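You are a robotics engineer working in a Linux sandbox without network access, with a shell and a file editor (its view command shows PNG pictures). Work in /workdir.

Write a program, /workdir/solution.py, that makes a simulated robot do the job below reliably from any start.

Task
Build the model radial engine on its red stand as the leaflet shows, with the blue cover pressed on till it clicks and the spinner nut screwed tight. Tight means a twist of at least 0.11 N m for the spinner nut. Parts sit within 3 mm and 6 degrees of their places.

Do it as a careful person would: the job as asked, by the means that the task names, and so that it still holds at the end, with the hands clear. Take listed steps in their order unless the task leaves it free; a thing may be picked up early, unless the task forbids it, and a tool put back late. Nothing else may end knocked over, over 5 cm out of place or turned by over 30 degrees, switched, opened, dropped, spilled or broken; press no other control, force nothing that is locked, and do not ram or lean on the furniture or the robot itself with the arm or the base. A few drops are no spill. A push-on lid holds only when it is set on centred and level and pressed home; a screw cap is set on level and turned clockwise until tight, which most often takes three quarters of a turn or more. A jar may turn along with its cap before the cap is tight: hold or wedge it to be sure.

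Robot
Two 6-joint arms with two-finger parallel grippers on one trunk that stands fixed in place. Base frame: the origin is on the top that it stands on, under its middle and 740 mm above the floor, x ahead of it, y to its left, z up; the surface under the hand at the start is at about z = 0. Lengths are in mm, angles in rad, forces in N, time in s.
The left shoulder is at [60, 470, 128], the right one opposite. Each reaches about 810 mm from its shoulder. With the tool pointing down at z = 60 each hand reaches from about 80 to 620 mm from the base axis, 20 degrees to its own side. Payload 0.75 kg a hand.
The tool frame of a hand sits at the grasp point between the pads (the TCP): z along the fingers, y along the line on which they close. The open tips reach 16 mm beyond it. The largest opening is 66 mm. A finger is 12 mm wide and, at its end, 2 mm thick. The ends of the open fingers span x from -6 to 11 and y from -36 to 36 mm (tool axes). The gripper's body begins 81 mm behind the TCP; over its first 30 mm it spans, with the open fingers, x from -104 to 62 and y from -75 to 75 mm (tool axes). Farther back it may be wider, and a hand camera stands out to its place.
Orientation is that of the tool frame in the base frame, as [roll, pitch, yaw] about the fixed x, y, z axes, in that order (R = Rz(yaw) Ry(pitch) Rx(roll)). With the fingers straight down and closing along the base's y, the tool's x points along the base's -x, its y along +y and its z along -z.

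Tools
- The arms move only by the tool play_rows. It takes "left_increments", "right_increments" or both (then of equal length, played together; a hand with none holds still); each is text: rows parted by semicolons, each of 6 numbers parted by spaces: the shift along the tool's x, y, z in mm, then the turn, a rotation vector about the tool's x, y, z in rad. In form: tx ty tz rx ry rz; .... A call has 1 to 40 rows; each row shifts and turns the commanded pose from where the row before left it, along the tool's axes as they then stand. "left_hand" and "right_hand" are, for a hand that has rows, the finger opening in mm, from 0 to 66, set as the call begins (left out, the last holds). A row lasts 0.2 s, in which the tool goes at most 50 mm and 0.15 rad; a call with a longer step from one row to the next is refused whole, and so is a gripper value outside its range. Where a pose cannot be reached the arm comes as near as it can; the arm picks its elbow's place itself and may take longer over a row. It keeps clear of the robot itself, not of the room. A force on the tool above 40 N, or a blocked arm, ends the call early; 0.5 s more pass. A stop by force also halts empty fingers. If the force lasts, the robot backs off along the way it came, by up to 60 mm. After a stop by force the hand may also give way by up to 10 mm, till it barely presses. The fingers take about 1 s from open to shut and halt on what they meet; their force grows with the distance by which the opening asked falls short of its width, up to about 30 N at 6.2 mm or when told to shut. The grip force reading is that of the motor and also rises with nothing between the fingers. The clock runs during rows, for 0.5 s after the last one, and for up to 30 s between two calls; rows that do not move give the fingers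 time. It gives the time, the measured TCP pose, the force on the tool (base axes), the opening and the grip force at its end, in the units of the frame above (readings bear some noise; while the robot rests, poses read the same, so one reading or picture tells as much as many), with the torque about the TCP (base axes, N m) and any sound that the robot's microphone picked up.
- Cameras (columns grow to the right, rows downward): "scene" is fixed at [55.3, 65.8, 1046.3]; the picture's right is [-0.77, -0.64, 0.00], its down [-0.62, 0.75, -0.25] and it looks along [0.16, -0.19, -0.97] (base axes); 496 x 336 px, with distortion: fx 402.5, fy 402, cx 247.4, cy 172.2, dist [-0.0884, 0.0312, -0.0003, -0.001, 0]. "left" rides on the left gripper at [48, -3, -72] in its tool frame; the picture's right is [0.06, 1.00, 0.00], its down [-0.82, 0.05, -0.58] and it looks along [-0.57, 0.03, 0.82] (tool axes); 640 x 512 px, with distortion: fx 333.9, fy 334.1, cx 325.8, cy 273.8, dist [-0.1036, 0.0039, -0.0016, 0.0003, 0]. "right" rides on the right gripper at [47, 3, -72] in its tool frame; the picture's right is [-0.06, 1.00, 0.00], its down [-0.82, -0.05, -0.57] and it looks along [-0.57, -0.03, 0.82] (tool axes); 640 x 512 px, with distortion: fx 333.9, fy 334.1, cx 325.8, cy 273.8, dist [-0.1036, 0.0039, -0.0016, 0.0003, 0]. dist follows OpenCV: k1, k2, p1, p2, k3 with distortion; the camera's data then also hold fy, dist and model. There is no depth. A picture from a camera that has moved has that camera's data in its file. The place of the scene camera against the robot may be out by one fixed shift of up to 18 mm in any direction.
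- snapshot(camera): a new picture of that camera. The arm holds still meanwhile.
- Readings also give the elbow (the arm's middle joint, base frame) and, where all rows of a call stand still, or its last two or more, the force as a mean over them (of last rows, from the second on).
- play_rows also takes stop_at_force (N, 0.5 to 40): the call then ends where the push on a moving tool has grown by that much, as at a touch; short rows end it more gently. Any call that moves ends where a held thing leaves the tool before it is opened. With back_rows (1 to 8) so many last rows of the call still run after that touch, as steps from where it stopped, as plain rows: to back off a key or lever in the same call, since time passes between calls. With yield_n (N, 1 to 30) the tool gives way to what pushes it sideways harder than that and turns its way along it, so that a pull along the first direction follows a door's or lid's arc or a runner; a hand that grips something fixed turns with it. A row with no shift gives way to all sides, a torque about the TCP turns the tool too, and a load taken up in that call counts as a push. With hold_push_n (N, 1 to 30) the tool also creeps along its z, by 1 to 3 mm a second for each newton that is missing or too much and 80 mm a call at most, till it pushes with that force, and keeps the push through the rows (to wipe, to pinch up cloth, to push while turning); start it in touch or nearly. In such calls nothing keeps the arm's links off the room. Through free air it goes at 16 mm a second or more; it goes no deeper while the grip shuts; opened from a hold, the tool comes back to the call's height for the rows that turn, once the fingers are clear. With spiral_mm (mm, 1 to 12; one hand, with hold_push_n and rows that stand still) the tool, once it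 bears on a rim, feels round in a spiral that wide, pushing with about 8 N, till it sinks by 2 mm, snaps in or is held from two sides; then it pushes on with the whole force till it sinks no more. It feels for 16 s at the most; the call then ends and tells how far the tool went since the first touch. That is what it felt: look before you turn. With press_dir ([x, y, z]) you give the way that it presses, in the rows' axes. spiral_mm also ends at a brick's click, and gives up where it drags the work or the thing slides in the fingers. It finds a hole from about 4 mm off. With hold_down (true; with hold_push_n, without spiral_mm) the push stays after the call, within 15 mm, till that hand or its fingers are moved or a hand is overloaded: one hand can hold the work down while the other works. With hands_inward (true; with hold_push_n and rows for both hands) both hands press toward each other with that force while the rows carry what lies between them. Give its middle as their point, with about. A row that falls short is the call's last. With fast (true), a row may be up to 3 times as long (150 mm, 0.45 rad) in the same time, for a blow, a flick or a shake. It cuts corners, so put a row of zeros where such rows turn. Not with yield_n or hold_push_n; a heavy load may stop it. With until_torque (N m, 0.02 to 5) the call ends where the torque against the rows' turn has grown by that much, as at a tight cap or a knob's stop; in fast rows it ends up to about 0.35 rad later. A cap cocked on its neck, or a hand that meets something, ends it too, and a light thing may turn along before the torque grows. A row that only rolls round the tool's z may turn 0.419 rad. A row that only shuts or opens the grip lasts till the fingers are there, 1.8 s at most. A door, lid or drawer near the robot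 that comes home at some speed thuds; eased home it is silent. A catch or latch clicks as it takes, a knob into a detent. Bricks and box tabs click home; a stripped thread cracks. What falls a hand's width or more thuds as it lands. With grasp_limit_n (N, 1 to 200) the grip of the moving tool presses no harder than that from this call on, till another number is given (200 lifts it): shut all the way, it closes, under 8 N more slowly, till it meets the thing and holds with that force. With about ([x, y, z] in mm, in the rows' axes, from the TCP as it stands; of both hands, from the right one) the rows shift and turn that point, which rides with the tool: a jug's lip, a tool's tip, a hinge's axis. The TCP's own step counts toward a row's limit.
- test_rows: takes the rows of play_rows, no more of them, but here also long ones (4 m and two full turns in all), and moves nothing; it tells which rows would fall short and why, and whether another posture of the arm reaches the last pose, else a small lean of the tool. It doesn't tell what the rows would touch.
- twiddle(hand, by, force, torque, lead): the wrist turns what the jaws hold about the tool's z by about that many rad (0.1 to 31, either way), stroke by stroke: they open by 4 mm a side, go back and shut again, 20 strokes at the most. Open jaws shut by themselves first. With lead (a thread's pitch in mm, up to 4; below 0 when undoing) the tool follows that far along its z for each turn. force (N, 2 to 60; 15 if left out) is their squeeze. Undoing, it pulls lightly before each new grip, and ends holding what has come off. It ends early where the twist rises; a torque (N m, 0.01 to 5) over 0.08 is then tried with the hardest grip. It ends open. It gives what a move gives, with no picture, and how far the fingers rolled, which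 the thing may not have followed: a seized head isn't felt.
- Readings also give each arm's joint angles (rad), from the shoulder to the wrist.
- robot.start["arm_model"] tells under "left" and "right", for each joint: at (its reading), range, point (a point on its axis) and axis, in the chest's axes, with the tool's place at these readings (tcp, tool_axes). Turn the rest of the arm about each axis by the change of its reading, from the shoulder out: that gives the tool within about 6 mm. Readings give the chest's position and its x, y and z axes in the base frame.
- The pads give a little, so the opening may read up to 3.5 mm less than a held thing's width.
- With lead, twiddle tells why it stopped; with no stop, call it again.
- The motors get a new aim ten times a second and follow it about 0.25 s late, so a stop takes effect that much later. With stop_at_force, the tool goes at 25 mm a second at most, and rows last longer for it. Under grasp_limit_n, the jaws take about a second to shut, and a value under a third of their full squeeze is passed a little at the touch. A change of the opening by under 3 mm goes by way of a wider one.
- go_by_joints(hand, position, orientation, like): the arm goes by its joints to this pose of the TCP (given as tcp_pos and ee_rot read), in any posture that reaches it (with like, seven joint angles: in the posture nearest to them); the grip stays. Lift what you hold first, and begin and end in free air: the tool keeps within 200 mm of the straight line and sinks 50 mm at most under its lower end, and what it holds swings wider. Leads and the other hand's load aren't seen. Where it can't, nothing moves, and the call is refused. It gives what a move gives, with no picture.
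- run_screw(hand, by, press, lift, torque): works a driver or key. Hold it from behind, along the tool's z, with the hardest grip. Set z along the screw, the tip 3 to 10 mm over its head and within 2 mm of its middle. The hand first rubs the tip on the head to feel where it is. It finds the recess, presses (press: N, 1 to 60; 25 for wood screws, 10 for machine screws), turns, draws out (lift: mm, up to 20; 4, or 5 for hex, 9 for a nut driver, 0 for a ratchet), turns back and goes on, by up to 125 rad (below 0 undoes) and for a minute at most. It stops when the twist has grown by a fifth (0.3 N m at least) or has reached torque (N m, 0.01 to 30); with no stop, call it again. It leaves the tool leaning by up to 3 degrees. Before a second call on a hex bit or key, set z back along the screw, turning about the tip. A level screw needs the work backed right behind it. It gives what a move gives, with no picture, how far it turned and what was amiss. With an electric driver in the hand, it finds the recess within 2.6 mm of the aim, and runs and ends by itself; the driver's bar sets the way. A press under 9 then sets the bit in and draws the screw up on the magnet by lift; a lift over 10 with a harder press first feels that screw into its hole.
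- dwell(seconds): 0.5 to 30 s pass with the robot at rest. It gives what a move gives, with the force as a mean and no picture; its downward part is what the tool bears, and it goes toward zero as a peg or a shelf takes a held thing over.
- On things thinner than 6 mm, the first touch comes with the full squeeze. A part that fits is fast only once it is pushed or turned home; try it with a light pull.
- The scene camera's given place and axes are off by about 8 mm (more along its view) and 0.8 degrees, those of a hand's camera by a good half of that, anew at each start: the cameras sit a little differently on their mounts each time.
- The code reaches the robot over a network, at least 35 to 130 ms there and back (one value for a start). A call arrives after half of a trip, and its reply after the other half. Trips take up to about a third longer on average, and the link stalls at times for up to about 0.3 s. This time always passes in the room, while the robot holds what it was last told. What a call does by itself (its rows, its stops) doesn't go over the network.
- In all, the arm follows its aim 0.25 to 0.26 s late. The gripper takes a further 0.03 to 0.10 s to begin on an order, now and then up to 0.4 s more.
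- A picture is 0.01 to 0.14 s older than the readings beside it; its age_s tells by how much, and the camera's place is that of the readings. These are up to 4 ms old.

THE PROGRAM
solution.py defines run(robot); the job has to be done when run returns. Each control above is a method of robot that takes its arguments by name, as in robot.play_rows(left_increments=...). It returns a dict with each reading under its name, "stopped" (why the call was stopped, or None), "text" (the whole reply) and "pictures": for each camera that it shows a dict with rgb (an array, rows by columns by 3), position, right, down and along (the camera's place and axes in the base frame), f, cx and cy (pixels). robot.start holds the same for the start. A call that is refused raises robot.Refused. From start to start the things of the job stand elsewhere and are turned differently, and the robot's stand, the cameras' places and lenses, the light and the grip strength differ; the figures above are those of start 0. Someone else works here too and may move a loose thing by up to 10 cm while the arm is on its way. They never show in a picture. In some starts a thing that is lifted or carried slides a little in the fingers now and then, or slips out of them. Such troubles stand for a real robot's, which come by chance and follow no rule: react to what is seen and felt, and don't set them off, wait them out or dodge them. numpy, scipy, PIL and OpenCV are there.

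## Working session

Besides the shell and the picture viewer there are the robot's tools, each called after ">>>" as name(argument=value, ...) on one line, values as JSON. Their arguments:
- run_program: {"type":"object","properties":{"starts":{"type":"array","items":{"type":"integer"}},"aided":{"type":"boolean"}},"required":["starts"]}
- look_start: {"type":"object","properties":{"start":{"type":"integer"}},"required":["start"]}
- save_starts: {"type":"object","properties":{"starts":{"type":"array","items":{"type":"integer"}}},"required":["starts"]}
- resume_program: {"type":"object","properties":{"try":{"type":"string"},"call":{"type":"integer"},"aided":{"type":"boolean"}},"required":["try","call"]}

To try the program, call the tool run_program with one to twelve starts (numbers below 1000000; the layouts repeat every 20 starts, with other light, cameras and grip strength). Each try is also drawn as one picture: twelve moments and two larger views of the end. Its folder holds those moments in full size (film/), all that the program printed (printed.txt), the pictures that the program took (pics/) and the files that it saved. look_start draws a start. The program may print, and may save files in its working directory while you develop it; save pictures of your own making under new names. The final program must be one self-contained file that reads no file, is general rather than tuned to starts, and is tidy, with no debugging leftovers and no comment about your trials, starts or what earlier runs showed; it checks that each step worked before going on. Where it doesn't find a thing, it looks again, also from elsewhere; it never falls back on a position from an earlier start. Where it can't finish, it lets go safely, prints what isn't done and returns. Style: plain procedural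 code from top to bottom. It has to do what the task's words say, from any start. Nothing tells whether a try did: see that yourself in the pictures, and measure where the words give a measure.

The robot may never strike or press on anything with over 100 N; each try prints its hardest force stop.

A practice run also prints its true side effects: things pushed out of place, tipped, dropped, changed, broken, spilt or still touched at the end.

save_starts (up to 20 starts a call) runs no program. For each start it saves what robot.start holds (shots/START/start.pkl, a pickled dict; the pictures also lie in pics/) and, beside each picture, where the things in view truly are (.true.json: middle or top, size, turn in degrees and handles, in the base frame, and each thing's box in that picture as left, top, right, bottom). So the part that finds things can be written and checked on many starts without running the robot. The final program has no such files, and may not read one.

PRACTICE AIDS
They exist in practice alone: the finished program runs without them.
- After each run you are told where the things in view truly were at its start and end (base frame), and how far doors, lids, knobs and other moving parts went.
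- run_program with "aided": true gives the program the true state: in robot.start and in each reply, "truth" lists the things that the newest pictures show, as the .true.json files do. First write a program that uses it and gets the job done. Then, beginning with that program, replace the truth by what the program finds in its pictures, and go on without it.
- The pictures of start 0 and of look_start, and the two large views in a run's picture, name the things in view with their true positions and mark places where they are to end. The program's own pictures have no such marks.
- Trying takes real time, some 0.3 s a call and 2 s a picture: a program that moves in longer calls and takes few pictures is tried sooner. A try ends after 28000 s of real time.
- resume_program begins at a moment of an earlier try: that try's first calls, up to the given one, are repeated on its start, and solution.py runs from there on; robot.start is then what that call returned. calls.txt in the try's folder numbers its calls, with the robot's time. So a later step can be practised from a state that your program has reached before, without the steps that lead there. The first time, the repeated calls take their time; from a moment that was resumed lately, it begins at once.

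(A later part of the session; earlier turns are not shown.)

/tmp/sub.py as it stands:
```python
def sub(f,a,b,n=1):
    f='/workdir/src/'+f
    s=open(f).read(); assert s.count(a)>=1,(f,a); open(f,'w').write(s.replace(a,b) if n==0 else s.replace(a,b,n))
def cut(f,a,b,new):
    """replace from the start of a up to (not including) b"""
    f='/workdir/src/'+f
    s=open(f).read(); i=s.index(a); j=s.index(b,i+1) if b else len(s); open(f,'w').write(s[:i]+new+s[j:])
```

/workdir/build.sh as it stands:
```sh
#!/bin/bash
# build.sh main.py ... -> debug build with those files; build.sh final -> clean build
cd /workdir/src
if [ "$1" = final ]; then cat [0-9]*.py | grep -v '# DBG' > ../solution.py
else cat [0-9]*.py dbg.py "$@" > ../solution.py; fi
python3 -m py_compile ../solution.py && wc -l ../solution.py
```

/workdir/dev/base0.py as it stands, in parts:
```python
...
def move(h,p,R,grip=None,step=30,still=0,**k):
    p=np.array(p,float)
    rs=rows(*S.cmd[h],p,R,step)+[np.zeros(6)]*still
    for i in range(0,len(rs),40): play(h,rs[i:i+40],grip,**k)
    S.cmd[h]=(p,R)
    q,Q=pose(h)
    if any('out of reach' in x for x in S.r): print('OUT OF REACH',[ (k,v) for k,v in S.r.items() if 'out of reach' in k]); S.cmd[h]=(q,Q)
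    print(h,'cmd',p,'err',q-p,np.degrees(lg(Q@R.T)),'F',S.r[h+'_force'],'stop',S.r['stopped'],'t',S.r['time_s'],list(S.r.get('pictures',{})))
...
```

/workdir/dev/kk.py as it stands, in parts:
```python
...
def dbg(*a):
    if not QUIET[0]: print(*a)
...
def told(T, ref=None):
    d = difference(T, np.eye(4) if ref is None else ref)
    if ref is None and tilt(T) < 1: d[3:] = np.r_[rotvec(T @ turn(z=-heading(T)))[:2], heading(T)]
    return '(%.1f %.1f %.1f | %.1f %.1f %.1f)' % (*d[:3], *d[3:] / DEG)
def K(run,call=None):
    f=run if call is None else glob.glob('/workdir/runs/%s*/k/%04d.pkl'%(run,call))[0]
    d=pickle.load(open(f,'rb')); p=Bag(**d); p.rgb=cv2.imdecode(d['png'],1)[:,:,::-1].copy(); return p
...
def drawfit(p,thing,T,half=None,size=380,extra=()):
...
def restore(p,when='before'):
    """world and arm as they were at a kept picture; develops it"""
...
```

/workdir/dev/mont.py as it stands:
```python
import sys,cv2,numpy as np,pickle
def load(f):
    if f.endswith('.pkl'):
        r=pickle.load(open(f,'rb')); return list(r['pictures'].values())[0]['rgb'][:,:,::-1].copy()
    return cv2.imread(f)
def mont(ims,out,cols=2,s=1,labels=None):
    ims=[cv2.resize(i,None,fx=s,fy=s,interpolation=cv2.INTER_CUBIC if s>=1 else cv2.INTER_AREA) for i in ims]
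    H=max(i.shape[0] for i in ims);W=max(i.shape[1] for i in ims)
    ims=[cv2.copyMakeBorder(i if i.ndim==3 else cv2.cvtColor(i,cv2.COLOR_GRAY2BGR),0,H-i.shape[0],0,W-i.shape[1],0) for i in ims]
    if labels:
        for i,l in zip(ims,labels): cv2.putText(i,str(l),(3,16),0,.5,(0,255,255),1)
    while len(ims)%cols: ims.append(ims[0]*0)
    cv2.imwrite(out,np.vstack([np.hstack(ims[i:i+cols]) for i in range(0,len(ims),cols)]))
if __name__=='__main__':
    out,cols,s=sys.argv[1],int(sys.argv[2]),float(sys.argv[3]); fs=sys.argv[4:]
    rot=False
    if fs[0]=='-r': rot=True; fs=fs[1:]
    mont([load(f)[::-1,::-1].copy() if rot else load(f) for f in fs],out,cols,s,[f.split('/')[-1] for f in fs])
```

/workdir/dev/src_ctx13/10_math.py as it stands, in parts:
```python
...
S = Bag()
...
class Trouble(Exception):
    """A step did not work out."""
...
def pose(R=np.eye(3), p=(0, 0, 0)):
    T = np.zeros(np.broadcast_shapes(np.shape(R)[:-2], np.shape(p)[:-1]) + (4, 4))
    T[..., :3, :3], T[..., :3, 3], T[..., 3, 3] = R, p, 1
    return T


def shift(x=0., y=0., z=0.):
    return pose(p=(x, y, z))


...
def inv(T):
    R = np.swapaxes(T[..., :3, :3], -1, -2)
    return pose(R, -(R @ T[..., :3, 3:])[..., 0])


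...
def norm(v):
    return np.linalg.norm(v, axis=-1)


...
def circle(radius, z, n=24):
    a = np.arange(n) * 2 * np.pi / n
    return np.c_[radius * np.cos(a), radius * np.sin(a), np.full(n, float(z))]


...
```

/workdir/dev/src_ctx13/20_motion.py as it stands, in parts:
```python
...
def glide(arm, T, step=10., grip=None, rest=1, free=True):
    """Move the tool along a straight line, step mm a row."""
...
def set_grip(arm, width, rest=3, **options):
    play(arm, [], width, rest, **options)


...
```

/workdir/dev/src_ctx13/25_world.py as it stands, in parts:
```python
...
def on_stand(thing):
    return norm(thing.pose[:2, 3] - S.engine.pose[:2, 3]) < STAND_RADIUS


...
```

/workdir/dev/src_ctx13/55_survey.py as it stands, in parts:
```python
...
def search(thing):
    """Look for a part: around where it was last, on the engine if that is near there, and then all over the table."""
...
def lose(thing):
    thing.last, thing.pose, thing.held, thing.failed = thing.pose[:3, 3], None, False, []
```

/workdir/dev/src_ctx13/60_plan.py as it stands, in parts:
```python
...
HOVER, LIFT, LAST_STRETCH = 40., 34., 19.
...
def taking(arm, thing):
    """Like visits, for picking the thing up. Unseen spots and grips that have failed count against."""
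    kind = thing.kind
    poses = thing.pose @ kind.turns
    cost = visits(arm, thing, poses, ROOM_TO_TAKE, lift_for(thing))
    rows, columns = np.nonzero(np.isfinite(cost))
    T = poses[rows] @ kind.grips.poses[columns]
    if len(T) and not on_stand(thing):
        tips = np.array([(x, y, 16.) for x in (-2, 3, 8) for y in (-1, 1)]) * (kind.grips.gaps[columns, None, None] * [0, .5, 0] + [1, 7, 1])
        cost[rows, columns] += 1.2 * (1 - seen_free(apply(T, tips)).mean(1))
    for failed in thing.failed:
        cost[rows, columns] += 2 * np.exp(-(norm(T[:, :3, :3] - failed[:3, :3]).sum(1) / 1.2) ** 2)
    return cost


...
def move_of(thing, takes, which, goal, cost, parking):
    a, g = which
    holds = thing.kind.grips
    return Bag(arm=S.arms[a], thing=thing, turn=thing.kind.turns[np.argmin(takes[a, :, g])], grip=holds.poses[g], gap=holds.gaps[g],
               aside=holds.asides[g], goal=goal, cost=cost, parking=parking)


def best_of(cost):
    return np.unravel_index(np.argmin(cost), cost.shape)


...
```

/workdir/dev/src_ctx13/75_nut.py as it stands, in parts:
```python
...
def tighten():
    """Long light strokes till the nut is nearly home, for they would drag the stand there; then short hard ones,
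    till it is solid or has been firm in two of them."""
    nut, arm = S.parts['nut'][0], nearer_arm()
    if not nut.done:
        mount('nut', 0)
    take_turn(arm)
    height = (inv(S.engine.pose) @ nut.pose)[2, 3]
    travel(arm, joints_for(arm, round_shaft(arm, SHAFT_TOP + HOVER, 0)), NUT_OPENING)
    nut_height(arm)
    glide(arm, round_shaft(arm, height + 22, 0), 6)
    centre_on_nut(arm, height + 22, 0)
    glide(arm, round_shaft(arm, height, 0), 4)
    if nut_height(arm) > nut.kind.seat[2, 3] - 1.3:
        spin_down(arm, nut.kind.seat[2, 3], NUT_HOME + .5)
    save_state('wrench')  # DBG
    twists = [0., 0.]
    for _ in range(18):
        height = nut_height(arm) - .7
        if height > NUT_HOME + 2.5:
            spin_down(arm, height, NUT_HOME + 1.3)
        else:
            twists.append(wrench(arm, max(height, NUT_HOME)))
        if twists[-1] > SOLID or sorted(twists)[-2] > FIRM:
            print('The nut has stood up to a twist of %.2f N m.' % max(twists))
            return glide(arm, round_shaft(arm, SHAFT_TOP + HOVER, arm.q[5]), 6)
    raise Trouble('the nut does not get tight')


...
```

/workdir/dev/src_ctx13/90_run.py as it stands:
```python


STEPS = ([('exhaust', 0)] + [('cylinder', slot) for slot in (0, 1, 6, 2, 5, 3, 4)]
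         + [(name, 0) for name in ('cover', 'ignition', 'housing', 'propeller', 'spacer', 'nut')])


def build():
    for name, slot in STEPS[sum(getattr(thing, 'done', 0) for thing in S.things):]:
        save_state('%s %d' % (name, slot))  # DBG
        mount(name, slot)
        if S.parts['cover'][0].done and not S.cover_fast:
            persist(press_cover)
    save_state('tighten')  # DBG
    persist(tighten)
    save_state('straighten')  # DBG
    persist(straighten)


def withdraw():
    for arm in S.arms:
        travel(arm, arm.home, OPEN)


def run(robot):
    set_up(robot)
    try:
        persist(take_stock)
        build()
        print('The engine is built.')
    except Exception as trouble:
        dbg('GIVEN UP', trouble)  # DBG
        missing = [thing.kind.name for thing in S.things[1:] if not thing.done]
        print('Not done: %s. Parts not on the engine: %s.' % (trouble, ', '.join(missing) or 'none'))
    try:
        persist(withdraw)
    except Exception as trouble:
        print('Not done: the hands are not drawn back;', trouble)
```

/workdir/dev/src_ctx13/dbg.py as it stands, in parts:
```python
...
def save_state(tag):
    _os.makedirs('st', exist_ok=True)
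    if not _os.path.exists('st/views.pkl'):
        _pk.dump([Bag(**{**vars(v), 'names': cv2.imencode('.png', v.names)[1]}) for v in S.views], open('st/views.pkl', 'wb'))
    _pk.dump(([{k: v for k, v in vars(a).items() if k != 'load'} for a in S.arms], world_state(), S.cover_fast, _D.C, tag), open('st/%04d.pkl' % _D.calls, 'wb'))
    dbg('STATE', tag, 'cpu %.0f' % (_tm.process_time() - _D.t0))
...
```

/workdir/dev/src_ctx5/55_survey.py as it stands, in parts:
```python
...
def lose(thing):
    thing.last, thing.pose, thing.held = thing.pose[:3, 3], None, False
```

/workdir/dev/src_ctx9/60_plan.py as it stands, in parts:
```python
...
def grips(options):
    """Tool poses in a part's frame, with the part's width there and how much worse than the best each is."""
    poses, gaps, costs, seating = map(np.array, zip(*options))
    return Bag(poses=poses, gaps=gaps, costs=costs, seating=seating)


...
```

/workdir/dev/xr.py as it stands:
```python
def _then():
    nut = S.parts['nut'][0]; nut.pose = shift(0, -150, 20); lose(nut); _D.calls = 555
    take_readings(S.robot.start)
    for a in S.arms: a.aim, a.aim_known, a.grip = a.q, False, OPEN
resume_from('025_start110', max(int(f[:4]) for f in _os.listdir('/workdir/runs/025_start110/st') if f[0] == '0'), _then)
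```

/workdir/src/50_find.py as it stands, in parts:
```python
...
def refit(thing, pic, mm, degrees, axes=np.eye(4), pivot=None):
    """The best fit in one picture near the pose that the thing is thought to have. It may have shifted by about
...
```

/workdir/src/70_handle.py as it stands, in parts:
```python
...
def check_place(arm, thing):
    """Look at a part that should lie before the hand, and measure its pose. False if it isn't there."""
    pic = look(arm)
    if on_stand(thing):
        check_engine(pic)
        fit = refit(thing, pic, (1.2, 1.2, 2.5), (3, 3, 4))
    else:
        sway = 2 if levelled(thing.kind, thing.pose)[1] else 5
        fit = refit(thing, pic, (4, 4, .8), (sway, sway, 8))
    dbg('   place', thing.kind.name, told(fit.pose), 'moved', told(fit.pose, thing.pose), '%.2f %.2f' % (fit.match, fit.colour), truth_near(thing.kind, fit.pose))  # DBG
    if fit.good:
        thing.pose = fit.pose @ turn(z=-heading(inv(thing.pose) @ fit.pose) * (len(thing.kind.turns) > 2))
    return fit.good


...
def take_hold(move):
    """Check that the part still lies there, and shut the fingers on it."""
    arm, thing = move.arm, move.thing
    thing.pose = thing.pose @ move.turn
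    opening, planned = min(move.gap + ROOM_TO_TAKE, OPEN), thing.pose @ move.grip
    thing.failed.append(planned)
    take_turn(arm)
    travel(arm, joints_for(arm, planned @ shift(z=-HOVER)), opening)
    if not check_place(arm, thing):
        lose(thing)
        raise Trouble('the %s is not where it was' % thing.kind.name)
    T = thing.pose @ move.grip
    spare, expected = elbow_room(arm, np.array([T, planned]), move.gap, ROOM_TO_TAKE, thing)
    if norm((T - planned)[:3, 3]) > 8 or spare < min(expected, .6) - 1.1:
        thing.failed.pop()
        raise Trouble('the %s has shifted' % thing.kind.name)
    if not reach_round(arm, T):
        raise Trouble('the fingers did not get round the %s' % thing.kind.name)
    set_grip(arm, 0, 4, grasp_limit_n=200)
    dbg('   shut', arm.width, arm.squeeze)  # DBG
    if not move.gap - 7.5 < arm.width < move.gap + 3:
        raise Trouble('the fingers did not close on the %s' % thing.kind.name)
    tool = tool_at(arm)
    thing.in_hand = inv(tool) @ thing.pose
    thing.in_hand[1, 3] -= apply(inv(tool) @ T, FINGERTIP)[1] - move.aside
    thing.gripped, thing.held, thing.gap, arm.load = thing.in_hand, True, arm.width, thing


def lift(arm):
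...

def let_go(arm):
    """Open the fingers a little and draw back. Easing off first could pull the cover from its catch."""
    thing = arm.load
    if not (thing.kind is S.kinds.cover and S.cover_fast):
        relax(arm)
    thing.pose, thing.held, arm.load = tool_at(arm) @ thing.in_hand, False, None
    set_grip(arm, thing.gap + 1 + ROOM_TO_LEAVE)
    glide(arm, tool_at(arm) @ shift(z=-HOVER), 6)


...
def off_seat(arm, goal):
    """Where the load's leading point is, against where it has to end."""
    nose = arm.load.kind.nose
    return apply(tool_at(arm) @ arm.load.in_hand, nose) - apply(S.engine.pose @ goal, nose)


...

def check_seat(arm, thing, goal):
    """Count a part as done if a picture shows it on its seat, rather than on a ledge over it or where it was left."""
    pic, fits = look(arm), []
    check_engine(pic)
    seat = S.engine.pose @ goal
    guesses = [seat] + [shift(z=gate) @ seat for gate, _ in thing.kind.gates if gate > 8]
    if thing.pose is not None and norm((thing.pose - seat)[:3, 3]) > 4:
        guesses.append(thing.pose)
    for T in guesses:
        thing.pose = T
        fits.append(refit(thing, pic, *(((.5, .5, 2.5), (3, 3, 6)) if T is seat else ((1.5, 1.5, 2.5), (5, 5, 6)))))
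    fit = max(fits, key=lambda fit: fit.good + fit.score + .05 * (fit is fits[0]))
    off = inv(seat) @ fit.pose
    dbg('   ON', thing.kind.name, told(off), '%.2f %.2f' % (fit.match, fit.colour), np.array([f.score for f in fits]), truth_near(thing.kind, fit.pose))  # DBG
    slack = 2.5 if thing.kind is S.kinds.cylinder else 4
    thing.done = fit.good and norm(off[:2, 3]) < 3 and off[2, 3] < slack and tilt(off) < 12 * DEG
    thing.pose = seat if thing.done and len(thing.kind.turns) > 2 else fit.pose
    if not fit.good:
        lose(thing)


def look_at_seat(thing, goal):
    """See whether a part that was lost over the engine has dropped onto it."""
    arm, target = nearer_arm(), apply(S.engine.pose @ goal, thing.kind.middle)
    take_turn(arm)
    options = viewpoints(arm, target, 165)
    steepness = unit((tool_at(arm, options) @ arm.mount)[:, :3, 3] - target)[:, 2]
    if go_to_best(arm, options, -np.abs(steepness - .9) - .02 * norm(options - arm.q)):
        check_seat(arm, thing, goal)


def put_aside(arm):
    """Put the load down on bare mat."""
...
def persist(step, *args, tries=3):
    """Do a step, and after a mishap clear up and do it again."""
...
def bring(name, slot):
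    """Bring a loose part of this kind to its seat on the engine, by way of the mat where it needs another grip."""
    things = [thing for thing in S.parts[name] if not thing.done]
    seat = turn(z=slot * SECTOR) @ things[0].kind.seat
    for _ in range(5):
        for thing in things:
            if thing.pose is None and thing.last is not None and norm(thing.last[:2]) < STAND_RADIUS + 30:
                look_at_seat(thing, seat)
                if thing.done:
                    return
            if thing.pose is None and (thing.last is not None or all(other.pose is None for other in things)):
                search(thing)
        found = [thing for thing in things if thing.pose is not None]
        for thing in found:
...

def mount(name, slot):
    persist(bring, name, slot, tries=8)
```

```bash
cd /workdir; cat > /tmp/e.py <<'E'
exec(open('/tmp/sub.py').read())
sub('70_handle.py','fit = refit(thing, pic, (1.2, 1.2, 2.5), (3, 3, 4))','fit = refit(thing, pic, (1.2, 1.2, 1.5), (3, 3, 4))')
sub('70_handle.py','''    if not move.gap - 7.5 < arm.width < move.gap + 3:
        raise''','''    if not move.gap - 7.5 < arm.width < move.gap + 3:
        set_grip(arm, opening)
        glide(arm, T @ shift(z=-HOVER), 6)
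        lose(thing)
        raise''')
sub('70_handle.py','''    let_go(arm)
    check_seat(arm, thing, goal)
    if not thing.done:
''','''    went_down = off_seat(arm, goal)[2] < 3.3
    let_go(arm)
    check_seat(arm, thing, goal)
    if not (went_down and thing.done):
        look_at_seat(thing, goal)
    if not thing.done:
''')
sub('70_handle.py','''"""See whether a part that was lost over the engine has dropped onto it."""''','''"""See whether a part is on its seat, from the side, where its height shows."""''')
sub('70_handle.py','np.abs(steepness - .9)','np.abs(steepness - .83)')
sub('55_survey.py','thing.last, thing.pose, thing.held, thing.failed = thing.pose[:3, 3], None, False, []','thing.last, thing.pose, thing.held = thing.pose[:3, 3], None, False')
sub('60_plan.py','''2 * np.exp(-(norm(T[:, :3, :3] - failed[:3, :3]).sum(1) / 1.2) ** 2)''','''2 * np.exp(-(norm(T[:, :3, :3] - failed[:3, :3]).sum(1) / 1.2) ** 2 - (norm((T - failed)[:, :3, 3]) / 40) ** 2)''')
E
python3 /tmp/e.py; grep -n "lose(" src/*.py; cat src/20_motion.py | sed -n 1,217p
```

```text
src/20_motion.py:67:        lose(thing)
src/55_survey.py:217:def lose(thing):
src/70_handle.py:92:        lose(thing)
src/70_handle.py:106:        lose(thing)
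src/70_handle.py:144:        lose(thing)
src/70_handle.py:258:        lose(thing)
src/70_handle.py:333:            lose(move.thing)
src/75_nut.py:73:    lose(nut)


# ---------------------------------------------------------------- moving

OPEN = 66.
STIFFNESS = np.array([43, 265, 227, 10, 37, 10]) * 1e3  # N mm a radian


def call(control, **args):
    try:
        reply = getattr(S.robot, control)(**args)
    except S.robot.Refused as refusal:
        raise Refusal('%s was refused: %s' % (control, refusal))
    take_readings(reply)
    return reply


def read_pose(reply, name):
    return pose(Rotation.from_euler('xyz', reply[name + '_ee_rot']).as_matrix(), reply[name + '_tcp_pos'])


def take_readings(reply):
    for arm in S.arms:
        if arm.name + '_tcp_pos' in reply:
            arm.q = inverse(arm, read_pose(reply, arm.name))
            arm.width = reply[arm.name + '_grip_width']
            arm.twist = reply[arm.name + '_ft_torque'][2]
            arm.squeeze = reply[arm.name + '_finger_force']  # DBG
    for sound in re.findall('snap|click|pop', str(reply.get('heard'))):
        S.cover_fast = sound != 'pop'


def friction_band(arm, q):
    """Reading minus command at which each joint starts to move up (row 0) or down (row 1)."""
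    load = stretch(q)
    return arm.band + 1e-3 * np.array([[-2.5, -11 + 30 * load, -3, -3, -3.5, -4],
                                       [2.5, 8 + 62 * load, 17, 3, 3.5, 4]])


def lag_for(arm, q, motion):
    """The lag of joints that move by motion; the middle of the band for those that hardly do."""
    low, high = friction_band(arm, q)
    return (low + high) / 2 - np.clip(motion / 1.2e-3, -1, 1) * (high - low) / 2


def learn_friction(arm, way):
    """After a slow move in free air each joint that went up or down lags by the edge of its band."""
    band, lag = friction_band(arm, arm.q), arm.q - arm.aim
    for row, sign in enumerate((1, -1)):
        surprise = np.clip(lag - band[row], -.008, .008)
        arm.band[row] += .35 * surprise * ((way == sign) | (surprise * sign < 0))
    arm.band += np.outer([-.5, .5], np.maximum(.002 - np.diff(friction_band(arm, arm.q), axis=0)[0], 0))


def as_text(rows):
    return '; '.join(' '.join('%.5f' % v for v in row) for row in rows)


def went_through(arm, reply, aim):
    """Note the command that a move has left. False if the robot cut the move short."""
    cut = reply['stopped'] or any('out of reach' in key for key in reply)
    arm.aim = arm.q.copy() if cut else aim
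    arm.aim_known = arm.aim_known and not cut
    if arm.load and (arm.width < arm.load.gap - 7 or 'left the tool' in str(reply['stopped'])):
        thing, arm.load = arm.load, None
        thing.pose = tool_at(arm) @ thing.in_hand
        lose(thing)
        raise Trouble('the %s slipped out of the fingers' % thing.kind.name)
    return not cut


def play(arm, aims, grip=None, rest=0, **options):
    """Command the joint angles in aims, a row each."""
    if not len(aims):
        aims, rest = [arm.aim], rest - 1
    aims = np.array(list(aims) + [aims[-1]] * rest)
    for first in range(0, len(aims), 40):
        part = aims[first:first + 40]
        T = forward(arm, np.vstack([arm.aim, part]))
        steps = [inv(a) @ b for a, b in zip(T, T[1:])]
        args = {arm.name + '_increments': as_text(np.r_[s[:3, 3], rotvec(s)] for s in steps)}
        if grip is not None and first == 0:
            args[arm.name + '_hand'] = arm.grip = float(np.clip(grip, 0, OPEN))
        if not went_through(arm, call('play_rows', **args, **options), part[-1]):
            return False
    return True


def steer(arm, aim):
    """In free air: command joint angles absolutely, which is more exact than rows are."""
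    aim = np.clip(aim, LOWEST - .08, HIGHEST + .06)
    T = forward(arm, aim)
    like = np.insert(aim * [-arm.side, 1, 1, -arm.side, 1, -arm.side], 2, 0)
    try:
        reply = call('go_by_joints', hand=arm.name, position=T[:3, 3].tolist(), like=like.tolist(),
                     orientation=Rotation.from_matrix(T[:3, :3]).as_euler('xyz').tolist())
    except Refusal:
        dbg('REFUSED', __import__('sys').exc_info()[1])  # DBG
        return play(arm, between(arm, arm.aim, aim), rest=1)
    arm.aim_known = True
    return went_through(arm, reply, aim)


def between(arm, a, b, step=36., swing=.125):
    """Joint angles from a to b, close enough together to be a row each."""
    for n in range(1, 200):
        path = np.linspace(a, b, n + 1)
        T = forward(arm, path)
        if (norm(np.diff(T[:, :3, 3], axis=0)).max() <= step
                and norm(rotvec(np.swapaxes(T[:-1], 1, 2) @ T[1:])).max() <= swing):
            return list(path[1:])


def follow(arm, path, grip=None, rest=0, **options):
    """Go through joint angles, leading each joint by its friction."""
    ahead = np.diff(np.vstack([arm.q, path]), axis=0)
    ahead = ahead + np.vstack([ahead[1:], ahead[-1:]])
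    aims = []
    for q, motion in zip(path, ahead):
        aims += between(arm, aims[-1] if aims else arm.aim, q - lag_for(arm, q, motion), 49, .148)
    return play(arm, aims, grip, rest, **options)


def glide(arm, T, step=10., grip=None, rest=1, free=True):
    """Move the tool along a straight line, step mm a row."""
    start, before = tool_at(arm), arm.q
    d = difference(T, start)
    n = int(max(norm(d[:3]) / step, norm(d[3:]) / .08)) + 1
    path = [joints_for(arm, nudged(start, d * (i + 1) / n)) for i in range(n)]
    path = np.clip(path, LOWEST - [.08, .08, .12, .08, .1, .08], HIGHEST + .05)
    done = follow(arm, path, grip, rest)
    if done and free and n > 2:
        last = path[-1] - path[-3]
        learn_friction(arm, np.sign(last) * (np.abs(last) > .005) * ((arm.q - before) * np.sign(last) > .005))
    return done


def jacobian(arm, point=(0, 0, 0)):
    """How a point of the tool shifts and turns with each joint."""
    T = tool_at(arm, arm.q + np.vstack([np.zeros(6), 1e-5 * np.eye(6)])) @ shift(*point)
    return np.array([difference(moved, T[0]) for moved in T[1:]]).T * 1e5


def inch(arm, motion):
    """In free air: move some joints a little, and take the pull off the others so that they stay."""
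    before, way = arm.q, np.sign(motion)
    lead, lag = lag_for(arm, before, way), arm.q - arm.aim
    lead = np.where((lag - lead) * way < 0, np.clip(lag, lead - .006, lead + .006), lead)
    done = steer(arm, before + motion - lead)
    if done:
        learn_friction(arm, way * ((arm.q - before) * way > .003))
    return done


def relax(arm):
    """Take the pull off all joints."""
    play(arm, between(arm, arm.aim, arm.q - lag_for(arm, arm.q, 0)), rest=1)


def settle(arm, T, across, along, angle, point=FINGERTIP, tries=4):
    """Bring a point of the tool to where T puts it, with as few of the large joints as will do."""
    scale = np.r_[1, 1, .5, 25, 25, 25]
    for _ in range(tries):
        miss = difference(T @ shift(*point), tool_at(arm) @ shift(*point))
        if norm(miss[:2]) < across and abs(miss[2]) < along and norm(miss[3:]) < angle:
            return
        J = jacobian(arm, point)
        miss[2] *= abs(miss[2]) > .8 * along
        for joints in ([3, 4, 5], [1, 3, 4, 5], [0, 1, 3, 4, 5], [1, 2, 3, 4, 5], range(6)):
            motion = np.zeros(6)
            motion[joints] = np.linalg.lstsq((J * scale[:, None])[:, joints], miss * scale, rcond=None)[0]
            left = miss - J @ motion
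            if norm(left[:2]) < .6 * across and abs(left[2]) < .6 * along and norm(left[3:]) < .8 * angle:
                break
        if not inch(arm, np.clip(motion, -.12, .12) * (np.abs(motion) > .0012)):
            return
    dbg('   unsettled', difference(T @ shift(*point), tool_at(arm) @ shift(*point)) / [1, 1, 1, DEG, DEG, DEG])  # DBG


def line_up(arm, point, target, across):
    """Turn the wrist till the shoulder alone would swing a point of the tool through target.
    The wrist's joints move in small jerks, so each is tried until it lands well and then left alone."""
    for attempt in range(14):
        J = jacobian(arm, point)[:3, [1, 3, 4]]
        wrist = np.linalg.solve(J, target - apply(tool_at(arm), point))[1:]
        off = np.abs(wrist) * norm(J[:2, 1:].T) > across * (1 + attempt / 14)
        if not off.any() and attempt:
            break
        inch(arm, np.r_[0, 0, 0, np.clip(wrist, -.04, .04) * off, 0])
    dbg('   lined up', attempt, wrist * norm(J[:2, 1:].T))  # DBG


def swing(arm, point, depth):
    """Lower a point of the tool, or raise it, by the shoulder alone; the other joints stay stuck."""
    motion = np.array([0, -depth / jacobian(arm, point)[2, 1], 0, 0, 0, 0])
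    start = arm.q - lag_for(arm, arm.q, motion)
    start[1] = (max if depth > 0 else min)(start[1], arm.aim[1])
    return play(arm, between(arm, arm.aim, start + motion, 2.5), rest=2)


def plunge(arm, T, point=(0, 0, 0), step=2.5):
    """A short way down or up to T by the shoulder, while the wrist keeps a point of the tool on its line."""
    joints, motion = [1, 3, 4, 5], np.zeros(6)
    miss = difference(T @ shift(*point), tool_at(arm) @ shift(*point))
    motion[joints] = np.linalg.solve(jacobian(arm, point)[[0, 1, 2, 5]][:, joints], miss[[0, 1, 2, 5]])
    return follow(arm, arm.q + np.outer(np.linspace(0, 1, int(abs(miss[2]) / step) + 2)[1:], np.clip(motion, -.1, .1)), rest=2)


def set_grip(arm, width, rest=3, **options):
    play(arm, [], width, rest, **options)


def bear_down(arm, force, point=(0, 0, 0), rest=2):
    """Press a point of the tool down with about this many newtons, by the shoulder; the other joints only stand firm."""
    torque = jacobian(arm, point)[2] * -force
    aim = arm.q - lag_for(arm, arm.q, np.array([0, .01, 0, 0, 0, 0]) * (force > 0)) + torque / STIFFNESS * [0, 1, 1, 1, 1, 0]
    return play(arm, np.linspace(arm.aim, aim, 3)[1:], rest=rest)
```

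```bash
cd /workdir; cat > /tmp/g.py <<'E'
exec(open('/workdir/dev/kk.py').read())
import time,re
out=[]
runs=sorted(os.path.basename(d) for d in glob.glob('/workdir/runs/039_*')+glob.glob('/workdir/runs/035_*'))
for run in runs:
    row=[]
    for l in open('/workdir/runs/%s/dbg.txt'%run):
        m=re.match(r'\[(\d+) .*ON finned',l)
        if not m: continue
        p=K(run,int(m[1])); arm=restore(p,'after')
        ring=S.parts['exhaust'][0]; seat=ring.pose=S.engine.pose@ring.kind.seat
        a=refit(ring,p,(.7,.7,.5),(1,1,1)); b=refit(ring,p,(8,8,4),(5,5,1))
        off=inv(seat)@b.pose
        row.append('%.2f/%.2f(%d)%s'%(a.score,b.score,norm(off[:3,3]),'*' if b.score>a.score+.1 else ''))
    print(run[-3:],' '.join(row),flush=True)
E
time ./py /tmp/g.py
```

```text
212 0.38/0.50(2)* 0.47/0.49(1) 0.44/0.45(1) 0.45/0.47(1) 0.41/0.41(2) 0.42/0.46(3) 0.34/0.36(2) 0.32/0.34(2)
213 0.55/0.58(2) 0.44/0.54(1)* 0.43/0.39(4) 0.45/0.44(3) 0.47/0.42(1) 0.34/0.39(3)
214 0.40/0.41(1) 0.43/0.43(0) 0.39/0.39(0) 0.37/0.41(2) 0.45/0.45(1) 0.34/0.32(1) 0.30/0.33(2)
215 0.51/0.50(1) 0.46/0.46(0) 0.50/0.52(2) 0.44/0.45(1) 0.50/0.51(2) 0.45/0.47(3) 0.36/0.38(1) 0.34/0.36(2)
216 0.49/0.47(3) 0.42/0.43(3) 0.43/0.41(3) 0.39/0.41(3) 0.42/0.45(3) 0.33/0.35(1) 0.27/0.29(1)
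217 0.48/0.49(1) 0.53/0.53(2) 0.39/0.38(2) 0.45/0.47(1) 0.42/0.46(0) 0.37/0.38(1) 0.32/0.32(3)
218 0.56/0.57(1) 0.50/0.51(1) 0.43/0.44(0) 0.47/0.47(1) 0.42/0.42(2) 0.39/0.40(1) 0.33/0.35(1)
219 0.47/0.47(1) 0.49/0.49(0) 0.42/0.45(2) 0.47/0.48(0) 0.42/0.49(2) 0.39/0.42(2) 0.36/0.37(2)
220 0.47/0.47(2) 0.45/0.46(2) 0.46/0.47(1) 0.49/0.49(1) 0.36/0.40(0) 0.39/0.38(0) 0.34/0.37(3)
221 0.45/0.47(1) 0.48/0.48(0) 0.43/0.45(1) 0.44/0.45(0) 0.43/0.46(2) 0.39/0.41(1) 0.35/0.36(1)
232 0.48/0.41(2) 0.44/0.44(1) 0.41/0.42(0) 0.39/0.39(3) 0.42/0.42(0) 0.34/0.38(2) 0.33/0.33(2)
233 0.49/0.47(2) 0.53/0.53(1) 0.43/0.45(1) 0.49/0.51(2) 0.45/0.48(2) 0.31/0.31(3) 0.34/0.36(1)
234 0.37/0.46(4) 0.50/0.47(0) 0.43/0.44(1) 0.47/0.49(2) 0.43/0.45(1) 0.46/0.47(1) 0.36/0.40(2)
235 0.47/0.53(2) 0.41/0.44(2) 0.32/0.48(2)* 0.18/0.45(13)* 0.22/0.26(4) 0.20/0.28(3) 0.21/0.28(3) 0.23/0.25(2) 0.23/0.28(3) 0.21/0.28(4) 0.23/0.26(3)
236 0.47/0.50(3) 0.41/0.43(2) 0.40/0.41(3) 0.41/0.48(2) 0.39/0.42(4) 0.36/0.38(1) 0.31/0.31(1)
237 0.47/0.47(2) 0.53/0.54(2) 0.50/0.51(1) 0.50/0.51(1) 0.47/0.46(1) 0.41/0.38(2) 0.30/0.33(1)
238 0.44/0.44(1) 0.41/0.43(1) 0.41/0.42(1) 0.43/0.43(1) 0.44/0.46(2) 0.38/0.40(1) 0.33/0.33(2)
239 0.50/0.52(1) 0.53/0.52(0) 0.47/0.47(1) 0.46/0.47(0) 0.49/0.50(1) 0.45/0.45(2) 0.37/0.40(1)
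240 0.51/0.52(0) 0.56/0.56(1) 0.36/0.41(2) 0.46/0.46(1) 0.36/0.47(4)* 0.38/0.43(2) 0.31/0.32(1)
245 0.48/0.48(0) 0.45/0.45(0) 0.44/0.46(2) 0.47/0.48(1) 0.47/0.48(2) 0.43/0.47(1) 0.33/0.37(3)
249 0.40/0.42(2) 0.44/0.44(2) 0.45/0.46(0) 0.51/0.53(1) 0.43/0.41(1) 0.36/0.40(1) 0.36/0.35(5)
251 0.45/0.47(1) 0.45/0.41(1) 0.42/0.45(2) 0.42/0.51(3) 0.40/0.43(3) 0.35/0.37(4) 0.31/0.32(2)
real	1m43.921s
user	1m43.191s
sys	0m0.312s
```

```bash
cd /workdir; diff -r src dev/src_ctx13 | grep -c '^[<>]'; grep -n "ON finned\|STATE\|TROUBLE" runs/039_start235/dbg.txt | cut -c1-130 | head -30; cat > /tmp/g.py <<'E'
exec(open('/workdir/dev/kk.py').read())
import re
run='039_start235'; ims=[];lab=[]
cs=[int(m[1]) for m in (re.match(r'\[(\d+) .*ON finned',l) for l in open('/workdir/runs/%s/dbg.txt'%run)) if m][2:8]
for c in cs:
    p=K(run,c); arm=restore(p,'after')
    ring=S.parts['exhaust'][0]; seat=ring.pose=S.engine.pose@ring.kind.seat
    a=refit(ring,p,(.7,.7,.5),(1,1,1)); b=refit(ring,p,(10,10,5),(8,8,1))
    print(c,'%.2f %.2f'%(a.score,b.score),b.good,told(inv(seat)@b.pose))
    ims.append(drawfit(p,ring,b.pose,half=240,size=480)); lab.append(c)
mont(ims,'/workdir/v/a.png',3,1,lab)
E
./py /tmp/g.py
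```

```text
52
44:[45   71] STATE exhaust 0 cpu 12
67:[89  148] STATE cylinder 0 cpu 19
83:[125  208]    ON finned cylinder (-0.5 -0.2 0.6 | -0.1 3.4 0.1) 0.63 0.90 [0.6  0.37] 
84:[125  208] STATE cylinder 1 cpu 25
104:[159  265]    ON finned cylinder (-0.1 0.0 -0.8 | 0.2 3.3 0.1) 0.65 0.94 [0.63 0.35] 
105:[159  265] STATE cylinder 6 cpu 31
122:[194  318]    ON finned cylinder (-0.3 0.5 -1.3 | 0.2 3.4 0.0) 0.63 0.94 [0.61 0.35] 
123:[194  318] STATE cylinder 2 cpu 36
146:[231  376] TROUBLE the finned cylinder has slid too far in the fingers 
164:[275  455]    ON finned cylinder (-0.0 -0.3 0.2 | -0.5 2.4 -0.1) 0.66 0.94 [0.64 0.64] 
165:[275  455] STATE cylinder 5 cpu 43
168:[278  464] TROUBLE the finned cylinder is not where it was 
193:[323  527]    ON finned cylinder (-0.2 0.2 6.1 | -0.9 5.2 -0.0) 0.68 0.92 [0.66 0.64 0.65] 
194:[323  527] TROUBLE the finned cylinder is not on its seat 
220:[362  573]    ON finned cylinder (0.0 0.1 6.4 | -0.5 4.6 0.2) 0.61 0.86 [0.56 0.56 0.57] 
221:[362  573] TROUBLE the finned cylinder is not on its seat 
248:[400  618]    ON finned cylinder (0.1 -0.2 6.0 | -1.2 4.4 -0.2) 0.62 0.84 [0.57 0.58 0.57] 
249:[400  618] TROUBLE the finned cylinder is not on its seat 
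274:[439  663]    ON finned cylinder (0.2 0.0 5.8 | -0.8 4.2 -0.1) 0.63 0.81 [0.56 0.55 0.56] 
275:[439  663] TROUBLE the finned cylinder is not on its seat 
301:[476  708]    ON finned cylinder (0.2 -0.1 5.7 | -2.4 4.8 -0.5) 0.62 0.83 [0.56 0.55 0.56] 
302:[476  708] TROUBLE the finned cylinder is not on its seat 
329:[511  751]    ON finned cylinder (-0.1 0.0 6.0 | -0.5 5.0 0.0) 0.63 0.86 [0.58 0.59 0.59] 
330:[511  751] TROUBLE the finned cylinder is not on its seat 
357:[551  798]    ON finned cylinder (0.1 -0.3 5.7 | -0.3 4.3 -0.3) 0.68 0.88 [0.63 0.63 0.64] 
358:[551  798] TROUBLE the finned cylinder is not on its seat 
194 0.45 0.47 True (-0.3 0.8 -2.4 | 0.1 -2.8 -0.1)
275 0.18 0.44 True (-2.8 9.6 0.5 | 5.0 2.0 0.1)
323 0.22 0.27 False (-1.2 4.5 3.7 | -8.2 -6.3 0.5)
362 0.20 0.45 True (-4.7 16.1 0.3 | -2.2 4.1 -0.2)
400 0.21 0.43 True (-4.6 16.5 0.4 | -2.9 5.2 -0.2)
439 0.23 0.24 False (-2.6 1.7 -2.7 | -3.1 12.9 -0.4)
```

View /workdir/v/a.png

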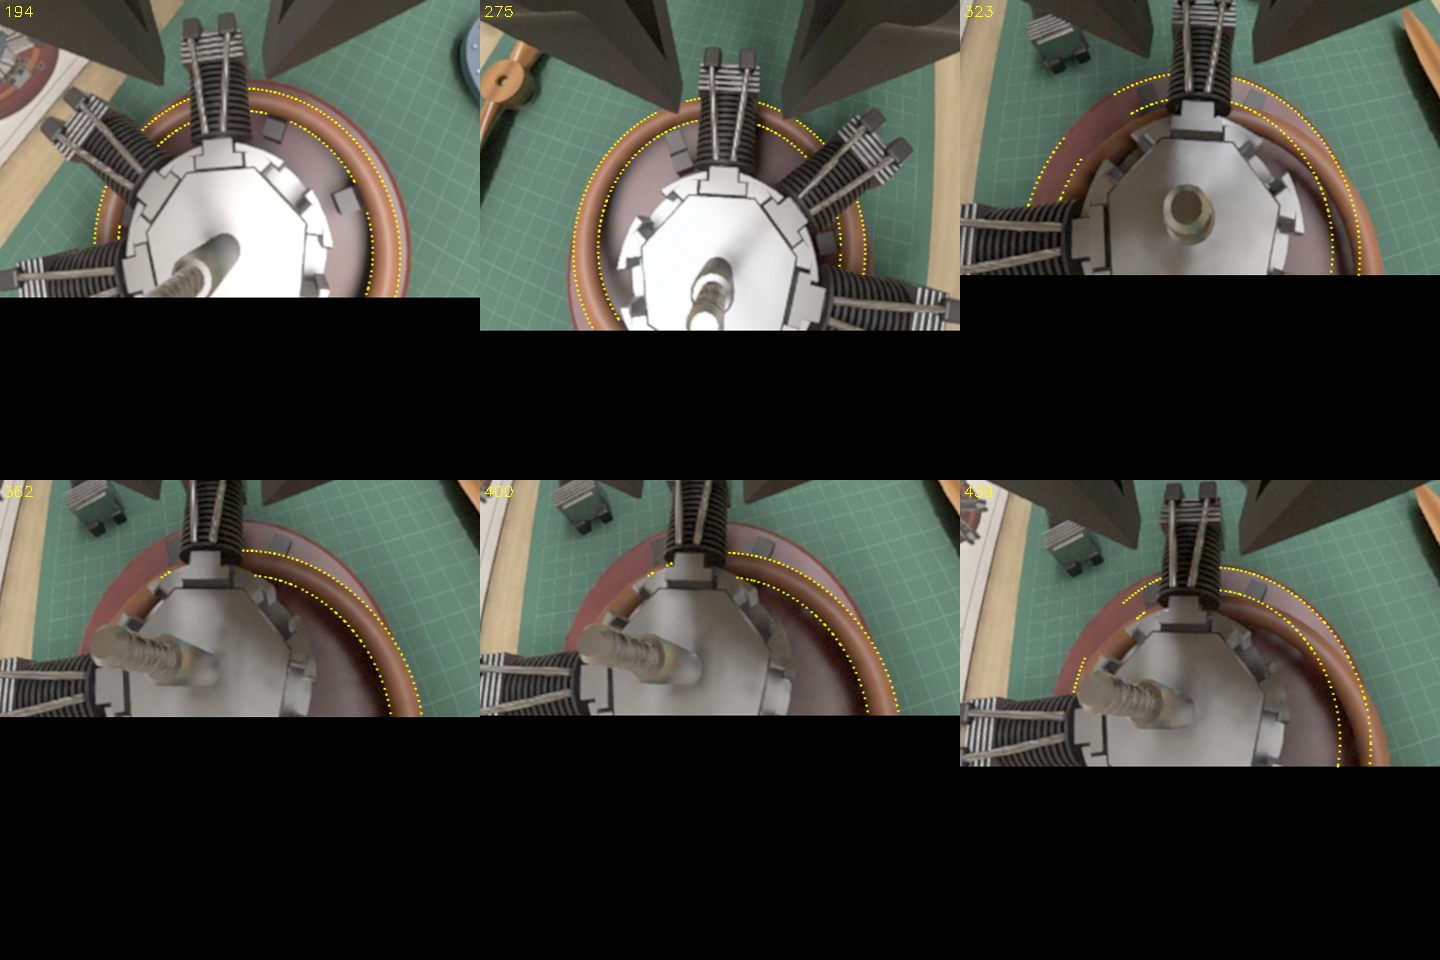

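```bash
cd /workdir; cat > /tmp/e.py <<'E'
exec(open('/tmp/sub.py').read())
sub('70_handle.py','''def check_seat(arm, thing, goal):''','''def check_ring(pic):
    """See that the exhaust ring, which lies loose under the cylinders, has not been knocked off its brackets."""
    ring = S.parts['exhaust'][0]
    seat = ring.pose = S.engine.pose @ ring.kind.seat
    seated, fits = refit(ring, pic, (.7, .7, .5), 1), []
    for aside in circle(13, 0, 6) if seated.score < .3 else []:
        ring.pose = seat @ shift(*aside)
        fits.append(refit(ring, pic, (5, 5, 3), (5, 5, 1)))
    fit = max([seated] + fits, key=lambda fit: fit.score)
    ring.done = not (fit.good and fit.score > seated.score + .12 and norm((fit.pose - seat)[:3, 3]) > 6)
    dbg('   ring', ring.done, '%.2f %.2f' % (seated.score, fit.score), told(inv(seat) @ fit.pose))  # DBG
    ring.pose = seat if ring.done else fit.pose


def check_seat(arm, thing, goal):''')
sub('70_handle.py','''    thing.pose = seat if thing.done and len(thing.kind.turns) > 2 else fit.pose
    if not fit.good:
        lose(thing)
''','''    thing.pose = seat if thing.done and len(thing.kind.turns) > 2 else fit.pose
    if not fit.good:
        lose(thing)
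    if thing.kind is S.kinds.cylinder and S.parts['exhaust'][0].done:
        check_ring(pic)
''')
sub('70_handle.py','''    things = [thing for thing in S.parts[name] if not thing.done]
    seat =''','''    things = [thing for thing in S.parts[name] if not thing.done]
    if not things or name != 'exhaust' and not S.parts['exhaust'][0].done:
        return
    seat =''')
sub('70_handle.py','''def mount(name, slot):
    persist(bring, name, slot, tries=8)''','''def mount(name, slot=0):
    persist(bring, name, slot, tries=8)


def take_off(thing):
    """If a part is on the engine, put it back on the mat."""
    thing.done = False
    if thing.pose is None and thing.last is not None:
        search(thing)
    if thing.pose is not None and on_stand(thing):
        takes = np.array([taking(arm, thing) for arm in S.arms])
        cost = takes.min(1) + thing.kind.grips.costs + 3 * ~thing.kind.grips.seating
        if not np.isfinite(cost.min()):
            raise Trouble('no hand can take the %s off the engine' % thing.kind.name)
        move = move_of(thing, takes, best_of(cost), None, cost.min(), True)
        take_hold(move)
        lift(move.arm)
        put_aside(move.arm)''')
sub('75_nut.py',"    if not nut.done:\n        mount('nut', 0)\n","    mount('nut')\n")
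cut('90_run.py','STEPS =','def withdraw','''def mount_ring_and_cylinders():
    """If the ring is knocked off its brackets on the way, the cylinders over it come off again."""
    ring, cylinders = S.parts['exhaust'][0], S.parts['cylinder']
    for _ in range(3):
        save_state('exhaust')  # DBG
        mount('exhaust')
        for slot in (0, 1, 6, 2, 5, 3, 4)[sum(thing.done for thing in cylinders):]:
            save_state('cylinder %d' % slot)  # DBG
            mount('cylinder', slot)
        if ring.done:
            return
        print('Trying again: the exhaust ring is off its brackets')
        for thing in cylinders:
            persist(take_off, thing, tries=4)
        persist(look_at_seat, ring, ring.kind.seat)
    raise Trouble('the exhaust ring does not stay on its brackets')


def build():
    mount_ring_and_cylinders()
    for name in ('cover', 'ignition', 'housing', 'propeller', 'spacer', 'nut'):
        save_state(name)  # DBG
        mount(name)
        if not S.cover_fast:
            persist(press_cover)
    save_state('tighten')  # DBG
    persist(tighten)
    save_state('straighten')  # DBG
    persist(straighten)


''')
E
python3 /tmp/e.py; head -8 src/90_run.py; cat src/80_start.py; cat > /tmp/g.py <<'E'
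exec(open('/workdir/dev/kk.py').read())
import re
for run in ['039_start235','035_start216','035_start214','039_start237']:
  for c in [int(m[1]) for m in (re.match(r'\[(\d+) .*ON finned',l) for l in open('/workdir/runs/%s/dbg.txt'%run)) if m][(2 if '235' in run else 5):]:
    p=K(run,c); arm=restore(p,'after'); print(run,c,end=''); check_ring(p)
E
./py /tmp/g.py; ls runs/039_start235/st
```

```text
def mount_ring_and_cylinders():
    """If the ring is knocked off its brackets on the way, the cylinders over it come off again."""
    ring, cylinders = S.parts['exhaust'][0], S.parts['cylinder']
    for _ in range(3):
        save_state('exhaust')  # DBG
        mount('exhaust')


# ---------------------------------------------------------------- the job

def lens_of(picture):
    K = np.array([[picture['f'], 0, picture['cx']], [0, picture.get('fy', picture['f']), picture['cy']], [0, 0, 1]], float)
    return Bag(K=K, dist=np.array(picture.get('dist', np.zeros(5)), float), size=np.shape(picture['rgb'])[:2])


def make_world():
    S.kinds = make_kinds()
    teach_handling(S.kinds)
    S.finger, S.body = make_hand()
    S.engine = Bag(kind=S.kinds.crankcase, pose=np.eye(4), held=False)
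    S.parts = {name: [Bag(kind=kind, pose=None, last=None, held=False, done=False, parked=0, failed=[])
                      for _ in range(7 if name == 'cylinder' else 1)]
               for name, kind in vars(S.kinds).items() if hasattr(kind, 'seat')}
    S.things = [S.engine] + sum(S.parts.values(), [])


def set_up(robot):
    S.robot, S.arms, S.cover_fast = robot, [], False
    make_world()
    for name, side in (('left', 1), ('right', -1)):
        picture = robot.start['pictures'][name]
        arm = Bag(name=name, side=side, shoulder=SHOULDER * [1, side, 1], drift=np.zeros(6), band=np.zeros((2, 6)),
                  sightings=[], tips=None, aim_known=False, grip=OPEN, load=None, lens=lens_of(picture),
                  given_mount=inv(read_pose(robot.start, name)) @ camera_pose(picture))
        set_model(arm, MODEL_GUESS)
        arm.home = inverse(arm, shift(250, 410 * side, 260) @ upright(-.3 * side))
        S.arms.append(arm)
    take_readings(robot.start)
    for arm in S.arms:
        arm.aim = arm.q
        steer(arm, arm.home)
039_start235 194   ring True 0.45 0.45 (0.4 0.9 -1.5 | 0.5 0.4 -0.0)
039_start235 275   ring False 0.18 0.46 (-3.5 13.2 0.3 | -7.9 -0.7 0.1)
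039_start235 323   ring False 0.22 0.48 (-4.1 15.9 0.4 | -3.2 3.0 -0.0)
039_start235 362   ring False 0.20 0.44 (-4.7 15.9 0.8 | -0.9 3.2 -0.1)
039_start235 400   ring False 0.21 0.43 (-4.5 16.5 1.4 | -1.5 3.4 -0.0)
039_start235 439   ring False 0.23 0.44 (-4.7 16.2 -1.0 | -3.2 5.9 -0.3)
039_start235 476   ring False 0.22 0.42 (-4.6 16.6 2.0 | -3.9 0.2 -0.0)
039_start235 511   ring False 0.21 0.41 (-4.5 16.2 1.6 | -1.2 2.6 -0.0)
039_start235 551   ring False 0.23 0.45 (-4.2 16.8 2.8 | -2.7 1.9 -0.1)
035_start216 307   ring True 0.33 0.33 (-1.2 0.4 0.5 | -0.4 1.0 -0.0)
035_start216 360   ring True 0.27 0.32 (-4.2 -1.8 1.6 | -5.6 5.6 -0.4)
035_start214 309   ring True 0.34 0.34 (-0.9 0.6 -0.2 | 0.2 0.8 -0.0)
035_start214 352   ring True 0.30 0.30 (0.5 -0.4 -0.7 | 0.9 0.6 0.2)
039_start237 502   ring True 0.42 0.42 (0.6 0.5 -0.9 | 0.3 -0.8 -0.1)
039_start237 575   ring True 0.33 0.33 (-0.3 -1.1 0.4 | -1.0 0.2 -0.0)
0045.pkl
0089.pkl
0125.pkl
0159.pkl
0194.pkl
0275.pkl
views.pkl
```

```bash
cd /workdir; echo "resume_from('039_start235', 275)" > dev/xr.py; ./build.sh ../dev/xr.py
```

```text
2403 ../solution.py
```

>>> resume_program(try="039_start235", call=275)

```text
start 235: the program ran to its end; ended at 1379 s after 570 calls; force stops 0; side effects: none; picture: runs/040_start235/film.png
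truly, at the start (base frame, mm): exhaust ring middle [401.0, -146.0, 23.0], turned -90.0 degrees; finned cylinder middle [238.0, 346.0, 18.0], turned 61.0 degrees; finned cylinder middle [487.0, 352.0, 14.0], turned -156.0 degrees; finned cylinder middle [171.0, 79.0, 14.0], turned -64.0 degrees; finned cylinder middle [358.0, 368.0, 14.0], turned -161.0 degrees; finned cylinder middle [330.0, 155.0, 25.0], turned 156.0 degrees; finned cylinder middle [171.0, 165.0, 14.0], turned -109.0 degrees; finned cylinder middle [193.0, 347.0, 20.0], turned 112.0 degrees; ignition ring middle [289.0, -182.0, 23.0], turned -90.0 degrees; gear housing middle [186.0, -247.0, 9.0], turned -4.0 degrees; wooden propeller middle [231.0, 98.0, 24.0], turned -90.0 degrees; hub spacer middle [223.0, -78.0, 22.0], turned -90.0 degrees; blue cover middle [293.0, -86.0, 28.0], turned -90.0 degrees; spinner nut middle [223.0, -134.0, 30.0], turned -90.0 degrees; crankcase middle [373.0, 50.0, 73.0], turned -90.0 degrees; engine project board middle [335.0, 50.0, 13.0], turned -90.0 degrees
truly, at the end (base frame, mm): exhaust ring middle [374.0, 49.0, 38.0], turned 23.0 degrees; finned cylinder middle [325.0, 73.0, 59.0], turned 154.0 degrees; finned cylinder middle [407.0, 91.0, 59.0], turned 51.0 degrees; finned cylinder middle [362.0, -3.0, 59.0], turned -103.0 degrees; finned cylinder middle [427.0, 49.0, 59.0], turned 0.0 degrees; finned cylinder middle [484.0, 26.0, 17.0], turned 133.0 degrees; finned cylinder middle [407.0, 8.0, 59.0], turned -51.0 degrees; finned cylinder middle [362.0, 102.0, 59.0], turned 103.0 degrees; ignition ring middle [289.0, -182.0, 23.0], turned -90.0 degrees; gear housing middle [186.0, -247.0, 9.0], turned -4.0 degrees; wooden propeller middle [231.0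, 98.0, 24.0], turned -90.0 degrees; hub spacer middle [223.0, -78.0, 22.0], turned -90.0 degrees; blue cover middle [293.0, -86.0, 28.0], turned -90.0 degrees; spinner nut middle [223.0, -134.0, 30.0], turned -90.0 degrees; red tape gun middle [369.0, -506.0, 29.0], turned 10.0 degrees; address label middle [360.0, -690.0, 75.0], turned -90.0 degrees
truly, parts that move: brown carton left top flap turns from 90 (shut) to 0 (open) degrees: 0 at the start, 0 to 0 on the way, 0 at the end
Trying again: the finned cylinder is not where it was
Trying again: the finned cylinder is not on its seat
Trying again: the exhaust ring is off its brackets
Trying again: the finned cylinder is not where it was
Trying again: the finned cylinder slipped out of the fingers
Trying again: the finned cylinder is not where it was
Trying again: the left arm was stopped on its way
Trying again: the finned cylinder is not where it was
Trying again: no hand can take the finned cylinder as it lies
Trying again: no hand can take the finned cylinder as it lies
Trying again: no hand can take the finned cylinder as it lies
Trying again: no hand can take the finned cylinder as it lies
Trying again: no hand can take the finned cylinder as it lies
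Trying again: no hand can take the finned cylinder as it lies
Trying again: no hand can take the finned cylinder as it lies
Not done: no hand can take the finned cylinder as it lies. Parts not on the engine: finned cylinder, blue cover, ignition ring, gear housing, wooden propeller, hub spacer, spinner nut.
```

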